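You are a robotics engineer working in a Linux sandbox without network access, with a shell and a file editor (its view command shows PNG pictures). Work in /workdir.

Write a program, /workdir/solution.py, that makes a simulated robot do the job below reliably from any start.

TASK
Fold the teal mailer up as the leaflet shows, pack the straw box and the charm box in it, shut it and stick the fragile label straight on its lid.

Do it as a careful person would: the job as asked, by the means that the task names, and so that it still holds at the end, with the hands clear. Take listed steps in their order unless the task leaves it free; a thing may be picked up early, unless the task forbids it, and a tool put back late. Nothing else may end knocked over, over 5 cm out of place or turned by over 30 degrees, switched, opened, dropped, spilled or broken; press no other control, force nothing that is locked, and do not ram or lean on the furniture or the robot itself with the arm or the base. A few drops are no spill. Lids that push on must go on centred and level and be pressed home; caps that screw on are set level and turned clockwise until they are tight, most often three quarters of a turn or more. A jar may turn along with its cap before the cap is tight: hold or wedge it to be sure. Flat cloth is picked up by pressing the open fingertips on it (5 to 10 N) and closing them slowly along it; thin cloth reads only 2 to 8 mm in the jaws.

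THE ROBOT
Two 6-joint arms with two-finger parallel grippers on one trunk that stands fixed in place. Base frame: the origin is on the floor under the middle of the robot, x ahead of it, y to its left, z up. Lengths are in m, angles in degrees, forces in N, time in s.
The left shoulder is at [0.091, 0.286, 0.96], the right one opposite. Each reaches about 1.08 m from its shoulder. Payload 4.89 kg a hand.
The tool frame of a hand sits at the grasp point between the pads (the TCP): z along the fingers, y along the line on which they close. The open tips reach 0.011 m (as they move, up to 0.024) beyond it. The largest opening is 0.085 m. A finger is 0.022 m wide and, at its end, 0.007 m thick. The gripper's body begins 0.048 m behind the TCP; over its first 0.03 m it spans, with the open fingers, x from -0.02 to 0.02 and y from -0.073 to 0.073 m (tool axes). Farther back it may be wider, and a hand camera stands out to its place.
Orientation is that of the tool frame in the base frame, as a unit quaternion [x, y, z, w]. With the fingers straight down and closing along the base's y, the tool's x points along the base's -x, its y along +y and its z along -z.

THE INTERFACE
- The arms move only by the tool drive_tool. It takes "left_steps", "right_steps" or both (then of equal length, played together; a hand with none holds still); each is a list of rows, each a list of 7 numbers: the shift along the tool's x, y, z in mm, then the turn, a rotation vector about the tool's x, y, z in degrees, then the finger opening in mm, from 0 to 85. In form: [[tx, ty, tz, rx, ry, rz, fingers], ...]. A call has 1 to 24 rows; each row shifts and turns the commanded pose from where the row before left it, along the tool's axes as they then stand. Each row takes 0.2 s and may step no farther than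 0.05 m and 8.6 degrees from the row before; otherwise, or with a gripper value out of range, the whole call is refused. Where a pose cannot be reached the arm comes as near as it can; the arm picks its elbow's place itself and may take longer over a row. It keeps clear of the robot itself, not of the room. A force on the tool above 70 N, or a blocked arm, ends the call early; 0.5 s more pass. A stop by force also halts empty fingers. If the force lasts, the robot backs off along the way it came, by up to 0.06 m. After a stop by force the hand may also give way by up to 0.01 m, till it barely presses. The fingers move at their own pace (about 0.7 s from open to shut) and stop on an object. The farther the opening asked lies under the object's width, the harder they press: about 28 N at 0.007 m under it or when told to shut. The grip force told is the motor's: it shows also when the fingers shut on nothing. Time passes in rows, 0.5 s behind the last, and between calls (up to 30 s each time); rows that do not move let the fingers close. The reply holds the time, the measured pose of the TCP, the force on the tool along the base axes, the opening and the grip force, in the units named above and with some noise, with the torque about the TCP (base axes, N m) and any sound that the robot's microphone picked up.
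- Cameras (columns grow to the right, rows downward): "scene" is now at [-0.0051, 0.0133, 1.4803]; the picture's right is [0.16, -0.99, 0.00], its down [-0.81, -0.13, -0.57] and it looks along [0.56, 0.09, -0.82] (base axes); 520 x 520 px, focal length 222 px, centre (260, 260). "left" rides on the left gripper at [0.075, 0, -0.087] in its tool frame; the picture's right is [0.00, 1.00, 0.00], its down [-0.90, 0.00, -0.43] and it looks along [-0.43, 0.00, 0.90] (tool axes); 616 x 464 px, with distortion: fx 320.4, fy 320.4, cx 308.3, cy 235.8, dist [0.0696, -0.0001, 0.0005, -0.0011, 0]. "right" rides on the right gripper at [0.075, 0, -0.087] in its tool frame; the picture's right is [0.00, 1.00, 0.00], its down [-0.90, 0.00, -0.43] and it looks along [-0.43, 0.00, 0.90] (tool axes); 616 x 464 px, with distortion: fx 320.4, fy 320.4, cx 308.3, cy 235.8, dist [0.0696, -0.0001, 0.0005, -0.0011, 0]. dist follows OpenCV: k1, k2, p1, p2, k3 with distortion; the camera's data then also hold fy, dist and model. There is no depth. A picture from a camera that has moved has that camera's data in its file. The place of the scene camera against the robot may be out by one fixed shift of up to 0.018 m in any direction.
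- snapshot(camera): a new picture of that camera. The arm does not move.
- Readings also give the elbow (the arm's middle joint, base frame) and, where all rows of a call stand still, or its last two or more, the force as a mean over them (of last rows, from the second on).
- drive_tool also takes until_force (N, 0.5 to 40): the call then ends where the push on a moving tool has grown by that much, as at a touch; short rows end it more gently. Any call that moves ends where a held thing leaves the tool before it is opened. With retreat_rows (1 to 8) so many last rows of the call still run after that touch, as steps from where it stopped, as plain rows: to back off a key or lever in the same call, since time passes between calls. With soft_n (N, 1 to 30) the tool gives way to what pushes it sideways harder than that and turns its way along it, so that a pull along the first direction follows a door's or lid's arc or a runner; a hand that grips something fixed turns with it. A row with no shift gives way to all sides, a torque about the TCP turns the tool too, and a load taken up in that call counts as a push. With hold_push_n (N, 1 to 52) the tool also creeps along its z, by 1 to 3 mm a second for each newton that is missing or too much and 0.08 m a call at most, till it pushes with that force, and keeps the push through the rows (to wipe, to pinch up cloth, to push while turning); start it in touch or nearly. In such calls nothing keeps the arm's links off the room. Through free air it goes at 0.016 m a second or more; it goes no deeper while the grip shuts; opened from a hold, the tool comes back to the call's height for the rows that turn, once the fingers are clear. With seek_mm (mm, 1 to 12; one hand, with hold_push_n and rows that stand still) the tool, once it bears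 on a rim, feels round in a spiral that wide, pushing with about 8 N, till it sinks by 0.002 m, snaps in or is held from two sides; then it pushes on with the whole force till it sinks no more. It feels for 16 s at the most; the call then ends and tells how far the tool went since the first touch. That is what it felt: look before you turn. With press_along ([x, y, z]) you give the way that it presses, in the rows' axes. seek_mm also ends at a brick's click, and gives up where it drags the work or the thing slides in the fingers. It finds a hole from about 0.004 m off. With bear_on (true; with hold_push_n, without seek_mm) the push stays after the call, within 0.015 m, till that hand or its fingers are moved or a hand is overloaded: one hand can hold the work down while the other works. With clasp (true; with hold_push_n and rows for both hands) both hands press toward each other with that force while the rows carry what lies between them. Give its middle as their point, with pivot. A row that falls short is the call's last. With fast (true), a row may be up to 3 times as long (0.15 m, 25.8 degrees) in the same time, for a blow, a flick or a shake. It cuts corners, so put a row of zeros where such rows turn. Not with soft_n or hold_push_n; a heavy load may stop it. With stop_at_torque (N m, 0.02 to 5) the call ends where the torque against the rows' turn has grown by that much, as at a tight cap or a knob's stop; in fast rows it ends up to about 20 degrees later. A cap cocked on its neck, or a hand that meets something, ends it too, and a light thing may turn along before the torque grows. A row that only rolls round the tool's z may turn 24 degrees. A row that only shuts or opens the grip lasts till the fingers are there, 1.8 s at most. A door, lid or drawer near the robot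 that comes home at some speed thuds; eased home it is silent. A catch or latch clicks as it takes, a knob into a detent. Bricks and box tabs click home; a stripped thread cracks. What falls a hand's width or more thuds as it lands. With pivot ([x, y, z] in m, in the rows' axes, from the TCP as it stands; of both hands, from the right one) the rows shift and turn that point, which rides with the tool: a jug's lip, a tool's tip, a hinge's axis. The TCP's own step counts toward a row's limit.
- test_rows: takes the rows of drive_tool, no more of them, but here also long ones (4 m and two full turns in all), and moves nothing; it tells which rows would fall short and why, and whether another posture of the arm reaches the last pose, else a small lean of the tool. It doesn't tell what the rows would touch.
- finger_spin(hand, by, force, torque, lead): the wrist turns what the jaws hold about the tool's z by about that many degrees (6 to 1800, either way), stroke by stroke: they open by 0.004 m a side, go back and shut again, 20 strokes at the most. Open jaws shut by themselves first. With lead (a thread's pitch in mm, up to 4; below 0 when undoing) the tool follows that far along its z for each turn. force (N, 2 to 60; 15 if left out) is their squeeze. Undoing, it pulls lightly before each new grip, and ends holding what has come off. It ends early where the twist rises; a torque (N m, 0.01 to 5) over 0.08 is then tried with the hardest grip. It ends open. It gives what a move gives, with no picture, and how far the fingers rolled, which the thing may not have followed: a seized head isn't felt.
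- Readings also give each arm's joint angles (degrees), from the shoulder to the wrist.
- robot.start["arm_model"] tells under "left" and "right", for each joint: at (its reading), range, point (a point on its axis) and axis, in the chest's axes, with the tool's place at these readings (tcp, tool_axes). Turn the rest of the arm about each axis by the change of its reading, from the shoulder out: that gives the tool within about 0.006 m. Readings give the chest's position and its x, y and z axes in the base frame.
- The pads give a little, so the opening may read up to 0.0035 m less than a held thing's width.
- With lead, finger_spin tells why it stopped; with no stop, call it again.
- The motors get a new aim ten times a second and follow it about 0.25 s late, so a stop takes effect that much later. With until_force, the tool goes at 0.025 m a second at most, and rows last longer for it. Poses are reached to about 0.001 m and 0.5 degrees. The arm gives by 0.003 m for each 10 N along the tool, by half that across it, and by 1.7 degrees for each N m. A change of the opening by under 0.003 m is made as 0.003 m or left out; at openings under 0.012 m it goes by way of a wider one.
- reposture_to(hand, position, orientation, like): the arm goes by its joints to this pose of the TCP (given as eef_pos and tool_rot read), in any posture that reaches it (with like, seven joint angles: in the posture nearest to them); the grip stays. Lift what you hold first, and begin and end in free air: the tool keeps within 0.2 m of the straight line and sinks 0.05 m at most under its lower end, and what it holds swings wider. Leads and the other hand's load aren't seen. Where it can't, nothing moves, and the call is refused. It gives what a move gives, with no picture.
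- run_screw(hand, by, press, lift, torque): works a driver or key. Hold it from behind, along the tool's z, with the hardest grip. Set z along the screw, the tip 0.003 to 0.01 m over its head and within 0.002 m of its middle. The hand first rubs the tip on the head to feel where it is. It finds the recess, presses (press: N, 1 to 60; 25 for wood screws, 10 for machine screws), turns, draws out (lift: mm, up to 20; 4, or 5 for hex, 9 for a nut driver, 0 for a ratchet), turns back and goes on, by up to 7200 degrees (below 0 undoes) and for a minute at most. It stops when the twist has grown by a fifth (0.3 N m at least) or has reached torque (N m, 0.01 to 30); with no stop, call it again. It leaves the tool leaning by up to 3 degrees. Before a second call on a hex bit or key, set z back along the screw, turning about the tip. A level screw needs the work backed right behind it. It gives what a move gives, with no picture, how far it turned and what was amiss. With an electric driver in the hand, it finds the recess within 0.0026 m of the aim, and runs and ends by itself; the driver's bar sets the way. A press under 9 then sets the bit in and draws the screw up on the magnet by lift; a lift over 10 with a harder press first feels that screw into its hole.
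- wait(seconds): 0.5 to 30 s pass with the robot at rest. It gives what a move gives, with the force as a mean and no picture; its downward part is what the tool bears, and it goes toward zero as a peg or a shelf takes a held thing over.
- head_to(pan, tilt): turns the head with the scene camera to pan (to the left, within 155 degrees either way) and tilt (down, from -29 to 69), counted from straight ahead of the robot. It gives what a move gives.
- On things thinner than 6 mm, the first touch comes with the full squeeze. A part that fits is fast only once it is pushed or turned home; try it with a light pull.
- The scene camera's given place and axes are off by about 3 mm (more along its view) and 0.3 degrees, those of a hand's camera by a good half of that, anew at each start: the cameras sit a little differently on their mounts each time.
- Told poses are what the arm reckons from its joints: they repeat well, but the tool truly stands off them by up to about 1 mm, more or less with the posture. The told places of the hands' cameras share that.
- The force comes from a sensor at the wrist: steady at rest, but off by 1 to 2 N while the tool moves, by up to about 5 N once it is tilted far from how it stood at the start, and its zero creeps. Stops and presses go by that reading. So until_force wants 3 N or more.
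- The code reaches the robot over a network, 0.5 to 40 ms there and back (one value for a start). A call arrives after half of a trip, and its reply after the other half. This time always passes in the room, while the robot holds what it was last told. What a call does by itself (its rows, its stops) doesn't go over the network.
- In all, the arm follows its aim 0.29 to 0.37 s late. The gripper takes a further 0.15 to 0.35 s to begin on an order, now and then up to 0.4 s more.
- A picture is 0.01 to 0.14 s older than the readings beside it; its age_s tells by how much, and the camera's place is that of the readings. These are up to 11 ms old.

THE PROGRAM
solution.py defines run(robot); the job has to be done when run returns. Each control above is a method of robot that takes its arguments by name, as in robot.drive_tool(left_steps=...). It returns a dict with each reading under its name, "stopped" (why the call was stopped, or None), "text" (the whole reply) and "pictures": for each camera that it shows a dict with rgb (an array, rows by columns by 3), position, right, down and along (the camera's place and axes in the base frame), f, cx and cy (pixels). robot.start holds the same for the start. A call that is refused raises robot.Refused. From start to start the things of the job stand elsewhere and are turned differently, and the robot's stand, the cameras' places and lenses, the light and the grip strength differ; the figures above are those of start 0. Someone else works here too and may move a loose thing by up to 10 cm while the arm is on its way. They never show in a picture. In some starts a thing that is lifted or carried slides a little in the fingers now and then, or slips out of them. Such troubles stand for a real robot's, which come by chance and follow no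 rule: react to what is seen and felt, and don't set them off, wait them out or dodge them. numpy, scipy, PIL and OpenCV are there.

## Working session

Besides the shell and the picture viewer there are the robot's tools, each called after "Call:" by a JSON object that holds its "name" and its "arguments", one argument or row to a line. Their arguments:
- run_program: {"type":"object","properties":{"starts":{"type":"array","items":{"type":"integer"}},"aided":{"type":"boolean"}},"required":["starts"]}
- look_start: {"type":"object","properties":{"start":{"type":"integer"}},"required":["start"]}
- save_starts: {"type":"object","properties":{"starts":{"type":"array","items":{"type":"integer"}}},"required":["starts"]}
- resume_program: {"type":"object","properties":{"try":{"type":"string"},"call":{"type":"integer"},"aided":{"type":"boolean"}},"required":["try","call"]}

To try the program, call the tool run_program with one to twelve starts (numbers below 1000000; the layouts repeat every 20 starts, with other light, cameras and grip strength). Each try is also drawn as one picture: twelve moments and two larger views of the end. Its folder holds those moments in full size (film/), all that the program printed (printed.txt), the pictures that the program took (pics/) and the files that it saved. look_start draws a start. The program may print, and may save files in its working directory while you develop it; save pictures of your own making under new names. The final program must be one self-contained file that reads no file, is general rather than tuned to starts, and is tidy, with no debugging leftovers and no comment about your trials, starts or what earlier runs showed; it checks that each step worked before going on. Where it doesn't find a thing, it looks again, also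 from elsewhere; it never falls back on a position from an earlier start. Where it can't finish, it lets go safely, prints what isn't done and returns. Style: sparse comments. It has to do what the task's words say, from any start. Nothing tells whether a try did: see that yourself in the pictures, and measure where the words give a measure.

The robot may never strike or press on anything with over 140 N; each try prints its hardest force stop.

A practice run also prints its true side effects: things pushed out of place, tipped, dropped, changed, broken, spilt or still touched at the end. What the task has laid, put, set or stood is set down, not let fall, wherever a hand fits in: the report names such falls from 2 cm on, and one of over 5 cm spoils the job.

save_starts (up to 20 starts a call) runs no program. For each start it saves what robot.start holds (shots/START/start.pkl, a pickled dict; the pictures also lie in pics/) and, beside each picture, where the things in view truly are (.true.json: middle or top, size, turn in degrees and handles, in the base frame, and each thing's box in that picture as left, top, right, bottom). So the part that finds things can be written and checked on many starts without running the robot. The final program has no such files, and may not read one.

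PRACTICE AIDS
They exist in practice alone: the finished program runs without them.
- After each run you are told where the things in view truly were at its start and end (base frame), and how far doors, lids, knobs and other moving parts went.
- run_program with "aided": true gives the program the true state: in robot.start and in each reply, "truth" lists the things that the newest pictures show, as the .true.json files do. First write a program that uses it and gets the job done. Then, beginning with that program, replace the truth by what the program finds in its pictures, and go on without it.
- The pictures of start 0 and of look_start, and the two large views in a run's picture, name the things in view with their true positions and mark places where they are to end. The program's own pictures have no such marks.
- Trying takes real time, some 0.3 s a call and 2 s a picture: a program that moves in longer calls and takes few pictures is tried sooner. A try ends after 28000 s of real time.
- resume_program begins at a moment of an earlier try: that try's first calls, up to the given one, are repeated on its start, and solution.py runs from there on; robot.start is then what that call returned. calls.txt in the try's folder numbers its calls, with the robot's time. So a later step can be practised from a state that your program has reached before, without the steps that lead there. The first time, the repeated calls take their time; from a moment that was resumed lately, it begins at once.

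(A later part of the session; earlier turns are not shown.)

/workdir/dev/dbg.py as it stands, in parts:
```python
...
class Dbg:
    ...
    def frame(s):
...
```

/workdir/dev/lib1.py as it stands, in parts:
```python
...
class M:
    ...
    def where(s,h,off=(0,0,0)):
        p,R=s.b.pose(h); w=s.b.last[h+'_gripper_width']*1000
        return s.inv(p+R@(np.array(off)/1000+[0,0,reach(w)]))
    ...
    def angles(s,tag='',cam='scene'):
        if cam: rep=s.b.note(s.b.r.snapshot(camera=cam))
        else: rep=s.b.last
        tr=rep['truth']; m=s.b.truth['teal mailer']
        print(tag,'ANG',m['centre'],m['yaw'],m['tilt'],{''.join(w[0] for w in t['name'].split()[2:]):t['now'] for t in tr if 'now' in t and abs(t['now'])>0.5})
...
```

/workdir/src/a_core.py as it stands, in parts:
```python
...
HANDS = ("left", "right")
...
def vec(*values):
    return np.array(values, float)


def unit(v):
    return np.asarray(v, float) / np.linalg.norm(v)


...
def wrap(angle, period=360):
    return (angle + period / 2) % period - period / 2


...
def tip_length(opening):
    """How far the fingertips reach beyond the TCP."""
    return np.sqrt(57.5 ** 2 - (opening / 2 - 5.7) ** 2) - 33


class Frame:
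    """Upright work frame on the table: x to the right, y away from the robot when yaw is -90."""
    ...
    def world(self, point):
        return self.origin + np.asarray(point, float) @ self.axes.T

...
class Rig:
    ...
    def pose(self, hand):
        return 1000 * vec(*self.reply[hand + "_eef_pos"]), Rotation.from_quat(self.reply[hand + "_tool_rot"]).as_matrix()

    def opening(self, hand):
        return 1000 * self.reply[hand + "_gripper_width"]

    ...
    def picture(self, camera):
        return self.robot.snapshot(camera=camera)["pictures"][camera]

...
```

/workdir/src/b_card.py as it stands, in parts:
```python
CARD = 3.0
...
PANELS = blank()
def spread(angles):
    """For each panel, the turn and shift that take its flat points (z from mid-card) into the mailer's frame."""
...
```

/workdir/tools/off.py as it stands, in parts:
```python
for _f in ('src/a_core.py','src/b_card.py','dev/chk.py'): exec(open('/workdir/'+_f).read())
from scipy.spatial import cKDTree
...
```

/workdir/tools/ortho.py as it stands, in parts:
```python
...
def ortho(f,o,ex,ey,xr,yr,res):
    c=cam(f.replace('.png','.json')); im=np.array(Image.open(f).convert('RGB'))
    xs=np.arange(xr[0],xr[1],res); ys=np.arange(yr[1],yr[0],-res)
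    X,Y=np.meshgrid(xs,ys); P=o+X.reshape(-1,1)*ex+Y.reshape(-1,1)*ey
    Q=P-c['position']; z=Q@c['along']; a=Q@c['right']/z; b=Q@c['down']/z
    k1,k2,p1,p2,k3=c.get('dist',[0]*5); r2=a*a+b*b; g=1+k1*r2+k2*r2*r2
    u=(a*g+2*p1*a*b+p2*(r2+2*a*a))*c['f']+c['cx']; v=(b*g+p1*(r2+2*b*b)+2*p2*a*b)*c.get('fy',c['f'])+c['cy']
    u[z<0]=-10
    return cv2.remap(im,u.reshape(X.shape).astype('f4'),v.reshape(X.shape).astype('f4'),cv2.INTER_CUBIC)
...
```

```bash
cd /workdir; cat > src/c_sight.py <<'E'


def corners(xs, ys, zs):
    return np.array([(x, y, z) for x in xs for y in ys for z in zs], float)


def hand_parts(opening):
    """Convex pieces of a hand, in tool axes from between the fingertips."""
    parts = [corners((-56, 42), (-45, 45), (-100, -300)), corners((-22, 22), (-40, 40), (-58, -100)),
             corners((40, 102), (-20, 20), (-104, -142))]
    for g in (-1, 1):
        pad = corners((-12, 12), (g * opening / 2, g * (opening / 2 + 9)), (1, -24))
        joint = corners((-15, 15), (g * opening / 2.5, g * (opening * 0.62 + 23)), (-42,))
        parts += [np.r_[pad, joint], np.r_[joint, corners((-16, 16), (0, g * (64 + opening / 7)), (-84, -98))]]
    return parts


class View:
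    """One picture, undistorted and white-balanced. `mount` is the camera's shift and turn from its told place."""

    def __init__(self, picture, mount, hands):
        self.mount = mount
        self.told = 1000 * vec(*picture["position"]), np.column_stack([picture[k] for k in ("right", "down", "along")])
        self.focal, self.centre = vec(picture["f"], picture.get("fy", picture["f"])), vec(picture["cx"], picture["cy"])
        lens = np.array([[self.focal[0], 0, self.centre[0]], [0, self.focal[1], self.centre[1]], [0, 0, 1]])
        framed = np.dstack([picture["rgb"], np.full(picture["rgb"].shape[:2], 255)]).astype(np.float32)
        framed = cv2.undistort(framed, lens, vec(*picture.get("dist", [0] * 5)))
        rgb = cv2.GaussianBlur(framed[..., :3], (0, 0), 0.7)
        top = rgb.max(2)
        grey = rgb[(rgb.min(2) > 0.72 * top) & (top > 60) & (top < 240)]
        if len(grey) > 5000:
            rgb /= np.median(grey / grey.mean(1, keepdims=True), axis=0)
        self.rgb, self.hsv = rgb, cv2.cvtColor(rgb / 255, cv2.COLOR_RGB2HSV)
        self.chroma = np.maximum(rgb[..., 1:].min(2) - rgb[..., 0], 0)
        self.teal = ((self.chroma > 0.27 * (rgb[..., 1] + 8)) & (np.abs(self.hsv[..., 0] - 182) < 14)).astype(np.float32)
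        blind = (framed[..., 3] < 250).astype(np.uint8)
        for tip, rot, opening in hands:
            for part in hand_parts(opening):
                points = tip + part @ rot.T
                if self.local(points)[:, 2].min() > 5:
                    outline = cv2.convexHull(self.project(points).astype(np.int32))
                    cv2.fillConvexPoly(blind, outline, 1)
        self.clear = 1 - cv2.dilate(blind, np.ones((5, 5), np.uint8)).astype(np.float32)

    def eye(self):
        place, axes = self.told
        return place + axes @ self.mount[:3], axes @ Rotation.from_rotvec(self.mount[3:], degrees=True).as_matrix()

    def local(self, points):
        place, axes = self.eye()
        return (points - place) @ axes

    def project(self, points):
        local = self.local(points)
        return local[..., :2] / np.maximum(local[..., 2:], 1) * self.focal + self.centre

    def rays(self, pixels):
        flat = (pixels - self.centre) / self.focal
        return np.concatenate([flat, np.ones_like(flat[..., :1])], -1) @ self.eye()[1].T

    def onto(self, pixels, height):
        """Where these pixels lie on the level plane at that height."""
        place, rays = self.eye()[0], self.rays(pixels)
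        return place + rays * (height - place[2]) / np.minimum(rays[..., 2:], -0.05)

    @staticmethod
    def sample(image, pixels):
        return cv2.remap(image, pixels.astype(np.float32), None, cv2.INTER_LINEAR)

    def plan(self, image, xs, ys, height):
        """The image as seen from straight above, for things at that height; rows follow xs, columns ys."""
        return self.sample(image, self.project(np.dstack(np.meshgrid(xs, ys, [height], indexing="ij"))))

    def steps(self, pixels, normals, reach):
        """How sharply teal ends at each pixel step along the normals, from -reach to reach."""
        line = pixels[:, None] + np.arange(-reach - 2, reach + 3)[:, None] * normals[:, None]
        chroma, teal, clear = (self.sample(image, line) for image in (self.chroma, self.teal, self.clear))
        inside, outside = (chroma[:, :-4] + chroma[:, 1:-3]) / 2, (chroma[:, 3:-1] + chroma[:, 4:]) / 2
        return (inside - outside) / np.maximum(chroma[:, :-4], 12) * teal[:, :-4] * clear[:, 4:], inside - outside


def card_model():
    """For each panel its bounding planes with their colours, and points along its rim with the way out."""
    solids, rim = [], []
    for index, (name, (parent, crease, out, outline)) in enumerate(PANELS.items()):
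        creases = [(c, o) for n, (p, c, o, _) in PANELS.items() if p and name in (n, p)]
        points = np.array([vec(*p, 0) for p in outline])
        planes = [(*Z, CARD / 2, True), (*-Z, CARD / 2, True)]
        for a, b in zip(points, np.roll(points, -1, 0)):
            normal = np.cross(unit(b - a), Z)
            normal *= np.sign(normal @ (a - points.mean(0)))
            planes.append((*normal, normal @ a, any(abs((a - vec(*c, 0)) @ o) + abs((b - a) @ o) < 0.1 for c, o in creases)))
            count = int(np.linalg.norm(b - a) / 7)
            rim += [(index, *(a + (b - a) * (k + 0.5) / count), *unit(b - a), *normal) for k in range(count)]
        solids.append(np.array(planes, float))
    rim = np.array(rim)
    return solids, rim[:, 0].astype(int), rim[:, 1:4], rim[:, 4:7], rim[:, 7:]


SOLIDS, RIM_PANEL, RIM_POINT, RIM_ALONG, RIM_OUT = card_model()
NAMES = list(PANELS)


def lineage(name):
    return [name, *lineage(PANELS[name][0])] if name else []


CARRIES = np.array([[joint in lineage(name) for joint in NAMES] for name in NAMES])


class Card:
    """The mailer as it stands: the frame of its floor and the angle of each fold."""

    def __init__(self, frame, angles):
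        self.frame, self.angles = frame, dict(angles)
        placed = spread(angles)
        self.rots = np.array([frame.axes @ placed[name][0] for name in NAMES])
        self.shifts = np.array([frame.world(placed[name][1]) for name in NAMES])

    def outlines(self):
        return [np.array([(*p, 0) for p in PANELS[name][3]]) @ rot.T + shift
                for name, rot, shift in zip(NAMES, self.rots, self.shifts)]

    def cast(self, eye, rays):
        """Depth at which each ray meets the card, and whether it meets teal there rather than a cut edge."""
        depth, teal = np.full(len(rays), np.inf), np.zeros(len(rays), bool)
        for planes, rot, shift in zip(SOLIDS, self.rots, self.shifts):
            normals = planes[:, :3] @ rot.T
            slopes = rays @ normals.T + 1e-12
            meets = (planes[:, 3] - normals @ (eye - shift)) / slopes
            entries = np.where(slopes < 0, meets, -np.inf)
            entry = entries.max(1)
            hit = (entry < np.where(slopes > 0, meets, np.inf).min(1)) & (entry < depth) & (entry > 0)
            depth[hit], teal[hit] = entry[hit], planes[entries[hit].argmax(1), 4]
        return depth, teal

    def edges(self, view, chosen=None):
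        """Rim points at which the view should show teal ending: panel, point, pixel, and the way out in the picture."""
        chosen = slice(None) if chosen is None else CARRIES[RIM_PANEL, NAMES.index(chosen)]
        panels, eye = RIM_PANEL[chosen], view.eye()[0]
        rots = self.rots[panels]
        points, along, out = (np.einsum("nij,nj->ni", rots, v[chosen]) for v in (RIM_POINT, RIM_ALONG, RIM_OUT))
        points = points + self.shifts[panels]
        points += CARD / 2 * rots[:, :, 2] * np.sign(np.sum((eye - points) * rots[:, :, 2], 1, keepdims=True))
        pixels = view.project(points)
        normals = (view.project(points + along) - pixels) @ [[0, 1], [-1, 0]]
        normals *= np.sign(np.sum(normals * (view.project(points + out) - pixels), 1, keepdims=True))
        normals /= np.linalg.norm(normals, axis=1, keepdims=True) + 1e-9
        clear = view.sample(view.clear, pixels[None])[0] > 0.99
        panels, points, pixels, normals = (v[clear] for v in (panels, points, pixels, normals))
        depth, teal = self.cast(eye, view.rays(np.r_[pixels - 2 * normals, pixels + 1.5 * normals]))
        nearer = view.local(points)[:, 2] - depth.reshape(2, -1)
        inside, outside = teal.reshape(2, -1)
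        keep = inside & ~outside & (nearer.max(0, initial=-np.inf) < 8 + 0.03 * view.local(points)[:, 2])
        return panels[keep], points[keep], pixels[keep], normals[keep]

    def support(self, views, joint=None):
        """For each rim point that should show, whether it does."""
        shown = [np.zeros(0, bool)]
        for view in views:
            _, _, pixels, normals = self.edges(view, joint)
            if len(pixels):
                shown.append(view.steps(pixels, normals, 2)[0].max(1) > 0.3)
        return np.concatenate(shown)

    def scanned(self, views, joint, low, high):
        """The same card with that fold at the angle which the views bear out best."""
        cards = [Card(self.frame, {**self.angles, joint: angle}) for angle in np.arange(low, high + 1, 2.5)]
        scores = [np.sum(card.support(views, joint) - 0.4) for card in cards]
        return cards[int(np.argmax(scores))] if max(scores) > 2 else self

    def equations(self, view, reach, cameras):
        """How far each rim point is off in the picture, and how that changes with frame, folds and mounts."""
        panels, points, pixels, normals = self.edges(view)
        if not len(pixels):
            return np.zeros((0, 4 + len(NAMES) + 6 * len(cameras))), np.zeros(0)
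        strength, slope = view.steps(pixels, normals, reach + 1)
        rows = np.arange(len(pixels))
        best = 1 + np.argmax(strength[:, 1:-1] * (1 - 0.4 * np.abs(np.arange(-reach, reach + 1)) / reach), 1)
        before, at, after = (slope[rows, best + k] for k in (-1, 0, 1))
        misses = best - reach - 1 + np.clip((before - after) / np.minimum(2 * (before + after - 2 * at), -1e-3), -1, 1)
        pull = np.stack([np.sum((view.project(points + step) - pixels) * normals, 1) for step in np.eye(3)], 1)

        def twist(pivot):
            return np.radians(np.cross(points - pivot, pull))

        columns = [*pull.T, twist(self.frame.origin)[:, 2]]
        for index, (_, crease, out, _) in enumerate(PANELS.values()):
            rot = self.rots[index]
            columns.append(CARRIES[panels, index] * (twist(rot @ vec(*crease, 0) + self.shifts[index]) @ rot @ np.cross(out, Z)))
        eye, axes = view.eye()
        for mount in cameras:
            columns += list(-np.c_[pull @ axes, twist(eye) @ axes].T * (mount is view.mount))
        found = strength[rows, best] > 0.3
        return np.array(columns).T[found], misses[found]

    def fitted(self, views, slack, reaches=(12, 8, 5, 3, 2), cameras=()):
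        """The card that fits the views best, and how unsure each fold is then. `slack` tells how far each may be off.

        With `cameras`, pairs of a mount and its slack, the mounts and the table's height are set right too."""
        mounts = [mount for mount, _ in cameras]
        prior = 1 / np.concatenate([(50, 50, 5 if cameras else 0.01, 20, 0.01), [slack.get(n, 0.01) for n in NAMES[1:]],
                                    *(s for _, s in cameras)]) ** 2
        card, moved = self, np.concatenate([np.zeros(4 + len(NAMES)), *mounts])
        for reach in reaches:
            parts = [card.equations(view, reach, mounts) for view in views]
            slopes, misses = np.vstack([p[0] for p in parts]), np.concatenate([p[1] for p in parts])
            change = np.zeros(len(prior))
            for scale in np.geomspace(reach, reach / 3, 5):
                weights = 0.3 / (1 + ((misses - slopes @ change) / scale) ** 2) ** 2
                normal = slopes.T * weights @ slopes + np.diag(prior)
                change = np.linalg.solve(normal, slopes.T * weights @ misses - prior * moved)
            moved += change
            for mount, value in zip(mounts, moved[4 + len(NAMES):].reshape(-1, 6)):
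                mount[:] = value
            card = Card(Frame(self.frame.origin + moved[:3], self.frame.yaw + moved[3]),
                        {n: self.angles.get(n, 0) + d for n, d in zip(NAMES[1:], moved[5:])})
        return card, dict(zip(["x", "y", "z", "yaw", *NAMES], np.sqrt(np.diag(np.linalg.inv(normal)))))

    def searched(self, view, yaws):
        """The same card at the place and turn on the table at which its outline covers the teal best."""
        height, cell = self.frame.origin[2], 5
        xs, ys, reach = np.arange(0, 1500, cell), np.arange(-950, 950, cell), 450 // cell
        teal = view.plan(np.where(view.clear, view.teal, 0.3).astype(np.float32), xs, ys, height)
        best = -np.inf, None
        for yaw in yaws:
            shape = np.zeros((2 * reach + 1,) * 2, np.float32)
            for outline in Card(Frame(self.frame.origin, yaw), self.angles).outlines():
                cells = (view.onto(view.project(outline), height) - self.frame.origin)[:, 1::-1] / cell + reach
                cv2.fillConvexPoly(shape, np.round(cells).astype(np.int32), 1)
            scores = cv2.filter2D(teal - 0.4, -1, 2 * shape - cv2.dilate(shape, np.ones((9, 9))))
            row, column = np.unravel_index(scores.argmax(), scores.shape)
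            best = max(best, (scores.max(), (xs[row], ys[column], yaw)), key=lambda b: b[0])
        x, y, yaw = best[1]
        return Card(Frame((x, y, height), yaw), self.angles)
E
cat > tools/lib.py <<'E'
import sys,json,pickle,time,glob
src=''.join(open('/workdir/src/'+f).read() for f in ('a_core.py','b_card.py','c_sight.py'))
exec(src)
from PIL import Image
np.set_printoptions(suppress=True,precision=1,linewidth=200)
def hands_of(d):
    out=[]
    for h in HANDS:
        R=Rotation.from_quat(d[h+'_tool_rot']).as_matrix(); o=1000*d[h+'_gripper_width']; out.append((1000*vec(*d[h+'_eef_pos'])+R[:,2]*tip_length(o),R,o))
    return out
def truth(s):
    T={}
    for c in ('scene','left','right'):
        for t in json.load(open(f'/workdir/shots/{s}/pics/000_{c}.true.json'))['things']: T[t['name']]=t
    return T
def load(f,mount=None,opening=0):
    p=json.load(open(f.replace('.png','.json'))); p['rgb']=np.array(Image.open(f).convert('RGB')); hands=[]
    if 'dist' in p:
        A=np.column_stack([p[k] for k in ('right','down','along')]); R=A@np.array([[0,-.903,-.429],[1,0,0],[0,-.429,.903]]).T
        hands=[(1000*vec(*p['position'])-R@vec(75,0,-87-tip_length(opening)),R,opening)]
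    return View(p,np.zeros(6) if mount is None else mount,hands)
def draw(view,card,scale=1):
    im=np.clip(view.rgb*(0.6+0.4*view.clear[...,None]),0,255).astype('u1'); im=cv2.resize(im,None,fx=scale,fy=scale,interpolation=cv2.INTER_CUBIC)
    _,_,px,n=card.edges(view)
    if len(px):
        ok=view.steps(px,n,2)[0].max(1)>0.3
        for p,o in zip(px,ok): cv2.circle(im,tuple(int(v) for v in ((p+0.5)*scale-0.5)*16),16,(255,255,0) if o else (255,0,0),-1,cv2.LINE_AA,4)
    return im
def sheet(ims,cols,out='/workdir/view/a.png'):
    h=max(i.shape[0] for i in ims); w=max(i.shape[1] for i in ims); W=np.zeros((h*((len(ims)+cols-1)//cols),w*cols,3),'u1')
    for k,i in enumerate(ims): W[k//cols*h:k//cols*h+i.shape[0],k%cols*w:k%cols*w+i.shape[1]]=i
    Image.fromarray(W).save(out)
E
cat > /tmp/t1.py <<'E'
exec(open('/workdir/tools/lib.py').read())
ims=[]
for s in range(20):
    d=pickle.load(open(f'shots/{s}/start.pkl','rb')); t0=time.time()
    M={c:np.zeros(6) for c in d['pictures']}; V={c:View(p,M[c],hands_of(d)) for c,p in d['pictures'].items()}
    c=Card(Frame((650,0,740),-90),{}).searched(V['scene'],np.arange(-270,90,5)); t1=time.time()
    m=truth(s)['teal mailer']; err=lambda c:np.r_[c.frame.origin-(1000*m['centre'][0],1000*m['centre'][1],740),wrap(c.frame.yaw-m['yaw'])]
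    e0=err(c); c,_=c.fitted([V['scene']],{},(4,3,2)); e1=err(c)
    c,_=c.fitted([V['left'],V['right']],{},(20,12,8,5,3)); e2=err(c)
    c,sd=c.fitted(list(V.values()),{},(8,5,3,2,2),[(M['scene'],[10,10,10,.3,.3,.3]),(M['left'],[1.2]*3+[.15]*3),(M['right'],[1.2]*3+[.15]*3)])
    print(s,e0,e1,e2,err(c),M['scene'],M['left'][:3],M['right'][:3],['%.2f'%c.support([v]).mean() for v in V.values()],'%.1f %.1f'%(t1-t0,time.time()-t1))
    if s in (4,17): ims+=[draw(v,c) for v in V.values()]
sheet(ims,3)
E
python3 /tmp/t1.py
```

```text
0 [22.  9.  0.  2.] [16.5  8.9  0.  -0.6] [-0.2  1.1 -0.  -0.7] [ 0.6  0.7 -1.5 -0.6] [ 5.   8.2  8.1 -0.2  0.1  0. ] [ 0.1  0.  -0.5] [-0.   0.1  0.3] ['0.98', '0.95', '0.96'] 3.5 0.4
1 [12.  7.  0.  1.] [6.6 8.7 0.  0.2] [-0.7  0.3  0.   0.3] [-1.   0.6  0.5  0.1] [ 5.7  4.8  7.2 -0.1  0.1  0. ] [0.4 0.1 0.2] [-0.3 -0.1 -0.3] ['0.99', '0.91', '0.92'] 2.6 0.3
2 [ 9. 13.  0. -2.] [10.5 12.   0.  -0.4] [ 2.3  1.8  0.  -0.4] [ 2.4  1.6 -0.2 -0.2] [ 6.9  4.8  1.2 -0.1  0.1 -0.1] [-0.2 -0.3 -0.5] [0.3 0.4 0.4] ['0.98', '0.96', '0.93'] 3.1 0.4
3 [ 9.  9.  0. -1.] [ 8.2 11.   0.   0. ] [-1.8 -1.  -0.   1.1] [-2.  -0.5  0.7  0.4] [ 6.3  4.9 11.1 -0.2  0.1 -0.1] [0.1 1.5 0. ] [-0.  -1.5 -0.2] ['0.98', '0.94', '0.94'] 2.8 0.4
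4 [11.  2.  0. -2.] [ 7.8 -4.3  0.   0.1] [-0.6 -4.3  0.   0.3] [-0.9 -3.  -0.2  0.4] [-3.2  3.9 11.2 -0.2  0.  -0. ] [ 0.8 -0.4  0.4] [-0.8  0.4 -0.6] ['0.98', '0.91', '0.93'] 3.1 0.4
5 [24.  9.  0. -1.] [17.5  9.9  0.  -0.2] [-1.2  0.  -0.   0.1] [ 0.4 -0.4 -2.8  0.1] [ 6.4 13.3  7.7 -0.3  0.   0. ] [0.3 0.4 0.5] [-0.2 -0.2 -0.8] ['0.98', '0.97', '0.98'] 2.3 0.3
6 [18.  0.  0.  0.] [14.8  1.3  0.  -0.2] [ 0.5 -0.3 -0.   0.2] [ 0.9 -0.1  0.3 -0.1] [ 1.2  8.9  1.8 -0.2  0.  -0.1] [ 0.2  0.9 -0.3] [-0.2 -0.7  0.2] ['0.98', '0.92', '0.93'] 2.5 0.3
7 [17.  9.  0. -2.] [15.8  7.2  0.   0.2] [1.7 1.5 0.  0.2] [1.4 0.3 1.2 0.3] [ 6.9  6.3  7.3 -0.2  0.1 -0.1] [0.7 0.1 0.5] [-0.6 -0.1 -0.6] ['1.00', '0.94', '0.87'] 2.6 0.3
8 [14.  6.  0.  2.] [ 8.8  8.4  0.  -0.4] [-1.2  1.3 -0.  -0.2] [-0.9  1.1 -0.8 -0.2] [ 4.8  6.6  7.9 -0.2  0.1 -0. ] [ 0.2 -0.1  0.1] [-0.2  0.2 -0.3] ['0.99', '0.91', '0.92'] 2.3 0.3
9 [ 9.  5.  0. -2.] [ 5.1  5.9  0.  -0.5] [-1.4 -0.2 -0.  -0.1] [-1.6 -0.3  0.5 -0.3] [ 3.4  5.5 10.  -0.1  0.  -0. ] [-0.2  0.3 -0.2] [ 0.2 -0.3  0. ] ['0.98', '0.95', '0.97'] 2.2 0.3
10 [10.  6.  0.  1.] [8.6 6.5 0.  0.5] [ 0.1  0.4 -0.   0.3] [ 0.7  0.1 -2.6  0.4] [ 4.4  7.9 -2.4 -0.   0.1  0. ] [-0.3  0.1 -0.9] [0.3 0.1 0.7] ['0.99', '0.92', '0.96'] 2.6 0.5
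11 [21. -2.  0. -3.] [16.3 -4.1  0.  -0.5] [-2.4 -0.9  0.  -0.3] [-2.1 -1.2 -0.  -0.4] [-0.4 11.7 -3.1 -0.2 -0.  -0.1] [ 0.2  0.2 -0.3] [-0.2 -0.   0.3] ['1.00', '0.85', '0.90'] 2.7 0.3
12 [ 7. -6.  0. -1.] [ 6.4 -4.2  0.  -0. ] [-1.4 -2.1 -0.  -0.1] [-0.9 -2.4 -3.  -0. ] [-1.1  6.   5.2 -0.1 -0.   0. ] [ 0.3 -0.1  0.4] [-0.3  0.3 -0.7] ['0.98', '0.94', '0.96'] 2.3 0.3
13 [11. -8.  0. -1.] [10.5 -8.3  0.  -0.4] [ 0.9  0.9  0.  -0.2] [ 0.7 -0.   1.4 -0.4] [-5.6  5.5 -2.7 -0.1 -0.1  0. ] [-0.3  0.7 -0.4] [ 0.2 -0.6  0.5] ['0.98', '0.91', '0.86'] 2.2 0.3
14 [15.  8.  0.  2.] [15.9  8.9  0.  -0.1] [ 0.9 -0.   0.  -0.2] [-1.   0.1  2.4 -0.1] [ 6.1  9.2 -9.5 -0.   0.2 -0.1] [-0.8  0.8 -0.4] [ 0.9 -0.7  0.6] ['0.98', '0.94', '0.94'] 2.2 0.3
15 [6. 0. 0. 2.] [5.2 0.2 0.  0.2] [-0.5  0.1 -0.   0.2] [-0.5  0.1 -0.9  0.2] [-0.4  4.5  3.1 -0.1  0.  -0. ] [ 0.2  0.1 -0. ] [-0.2 -0.1 -0.1] ['1.00', '0.94', '0.96'] 2.3 0.3
16 [23.  8.  0.  0.] [23.9 11.4  0.  -0.3] [ 0.1  0.5  0.  -0. ] [-0.4  0.1  0.8 -0.1] [ 6.7 13.3  3.  -0.2  0.2 -0. ] [0.4 0.3 0.2] [-0.3 -0.2 -0.2] ['0.99', '0.98', '1.00'] 2.3 0.3
17 [16. -2.  0. -2.] [17.  -3.6  0.  -0.6] [-0.1 -1.8  0.  -0.1] [-0.2 -2.1  0.5 -0.2] [-1.7  9.7 -2.  -0.1 -0.  -0.1] [ 0.1  0.1 -0.1] [-0.1  0.   0.1] ['0.99', '0.93', '0.94'] 2.3 0.3
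18 [30.  7.  0. -1.] [26.3  8.   0.   0.1] [ 1.   1.5 -0.   0.3] [1.  1.4 0.5 0.1] [ 6.  10.5  8.3 -0.3  0.1  0.1] [-0.4  0.6 -0.4] [ 0.5 -0.5  0.3] ['0.97', '0.90', '0.92'] 2.3 0.3
19 [11.  2.  0. -3.] [ 6.5  1.5  0.  -0.5] [ 0.7  2.1 -0.  -0.3] [ 0.1  2.5 -1.4 -0.3] [-0.6  2.8  8.2 -0.2 -0.  -0.1] [-0.3  0.6  0.1] [ 0.3 -0.5 -0.3] ['1.00', '0.94', '0.93'] 2.5 0.3
```

View /workdir/view/a.png

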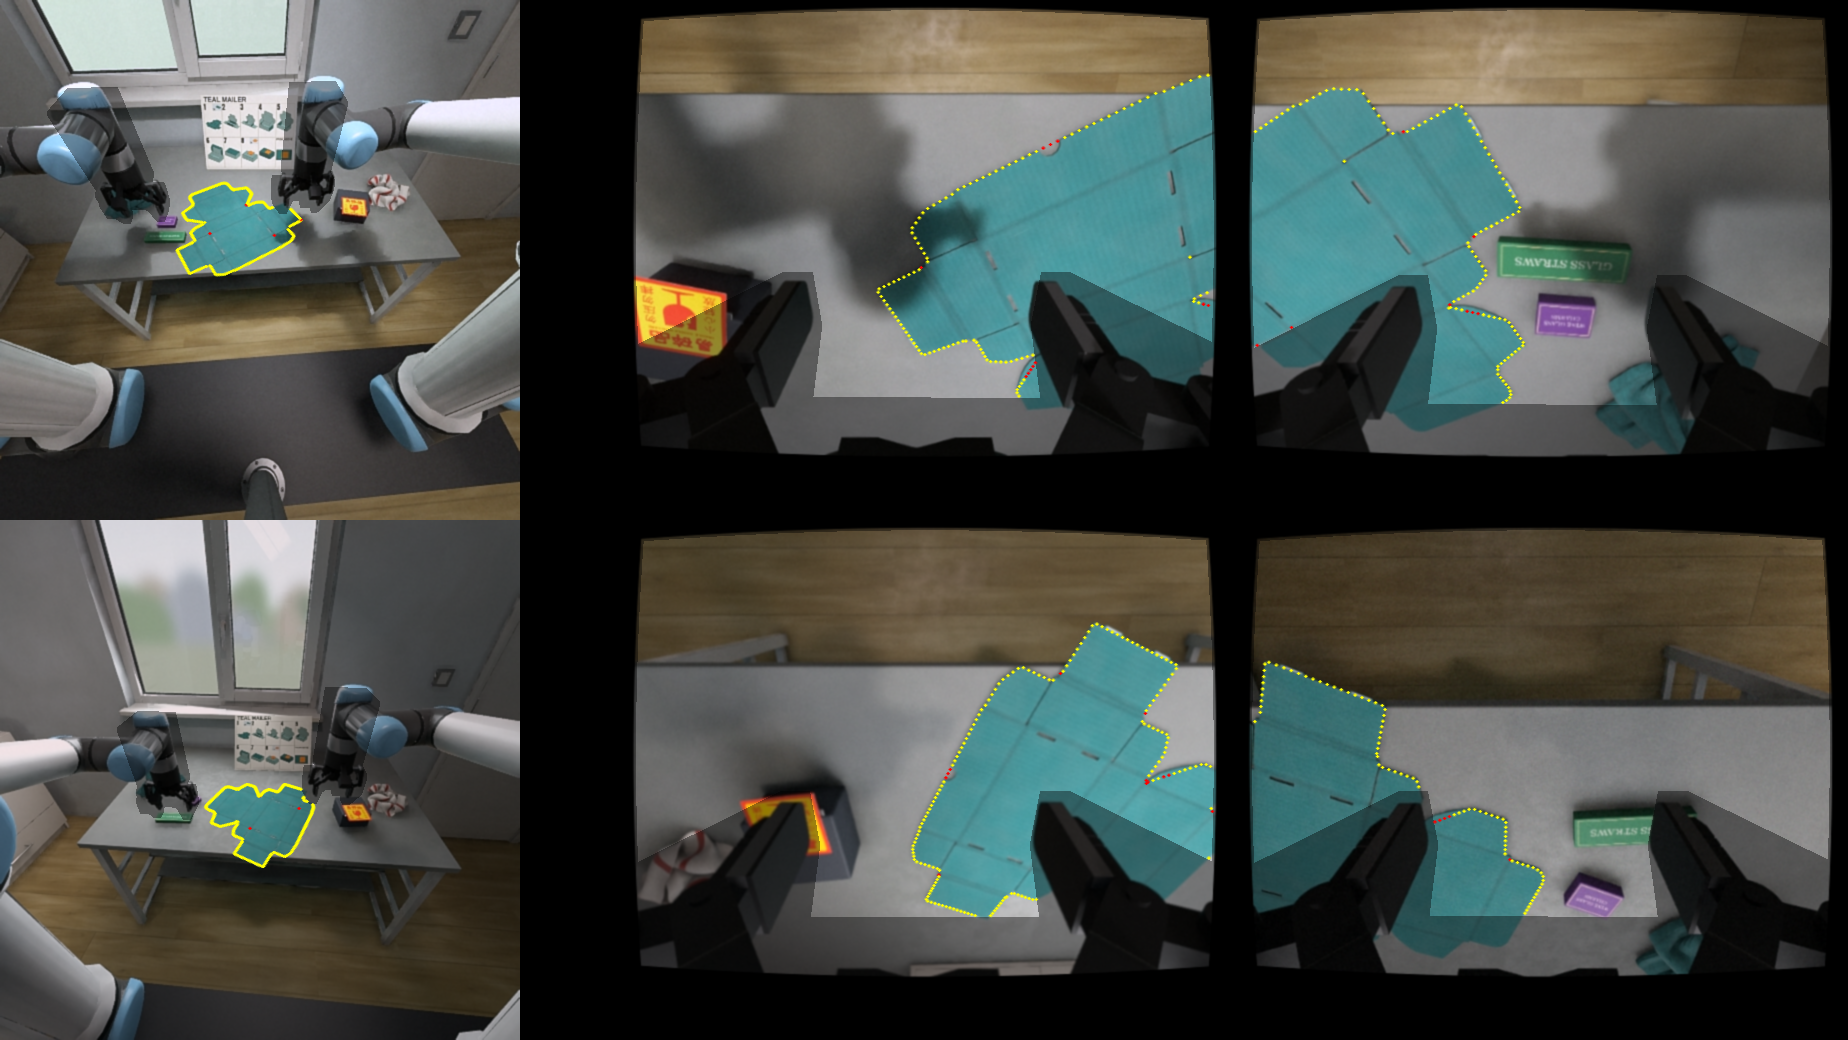

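```bash
cd /workdir; cat > /tmp/t2.py <<'E'
exec(open('/workdir/tools/lib.py').read())
res=0.4; xs=np.arange(0,260,res); ys=np.arange(330,-140,-res); acc=0; wt=0
G=np.dstack(np.meshgrid(xs,ys,[3.0]))
for s in range(20):
    d=pickle.load(open(f'shots/{s}/start.pkl','rb')); m=truth(s)['teal mailer']
    for h in HANDS:
        v=View(d['pictures'][h],np.zeros(6),hands_of(d))
        c,_=Card(Frame((1000*m['centre'][0],1000*m['centre'][1],740),m['yaw']),{}).fitted([v],{},(8,5,3,2))
        sharp=cv2.Laplacian(v.rgb[...,1],-1).std()
        for g in (1,-1):
            P=c.frame.world(G*(g,1,1)); px=v.project(P); dep=v.local(P)[...,2]
            w=v.sample(v.clear,px)*(350/np.linalg.norm(P-v.eye()[0],axis=2))**6*sharp**2
            acc=acc+v.sample(v.rgb,px)*w[...,None]; wt=wt+w
im=np.clip(acc/(wt[...,None]+1e-6)*1.3,0,255).astype('u1')
for n,(p,c,o,l) in PANELS.items():
    cv2.polylines(im,[np.int32([(x/res*16,(330-y)/res*16) for x,y in l])],True,(255,0,0),1,cv2.LINE_AA,4)
for x in range(0,260,20): cv2.putText(im,str(x),(int(x/res),10),0,0.35,(255,255,0),1); im[::6,int(x/res)]=(255,255,0)
for y in range(-120,330,20): cv2.putText(im,str(y),(0,int((330-y)/res)),0,0.35,(255,255,0),1); im[int((330-y)/res),::6]=(255,255,0)
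h=im.shape[0]//2; sheet([im[:h],im[h:]],2)
E
python3 /tmp/t2.py
```

```text
(no output)
```

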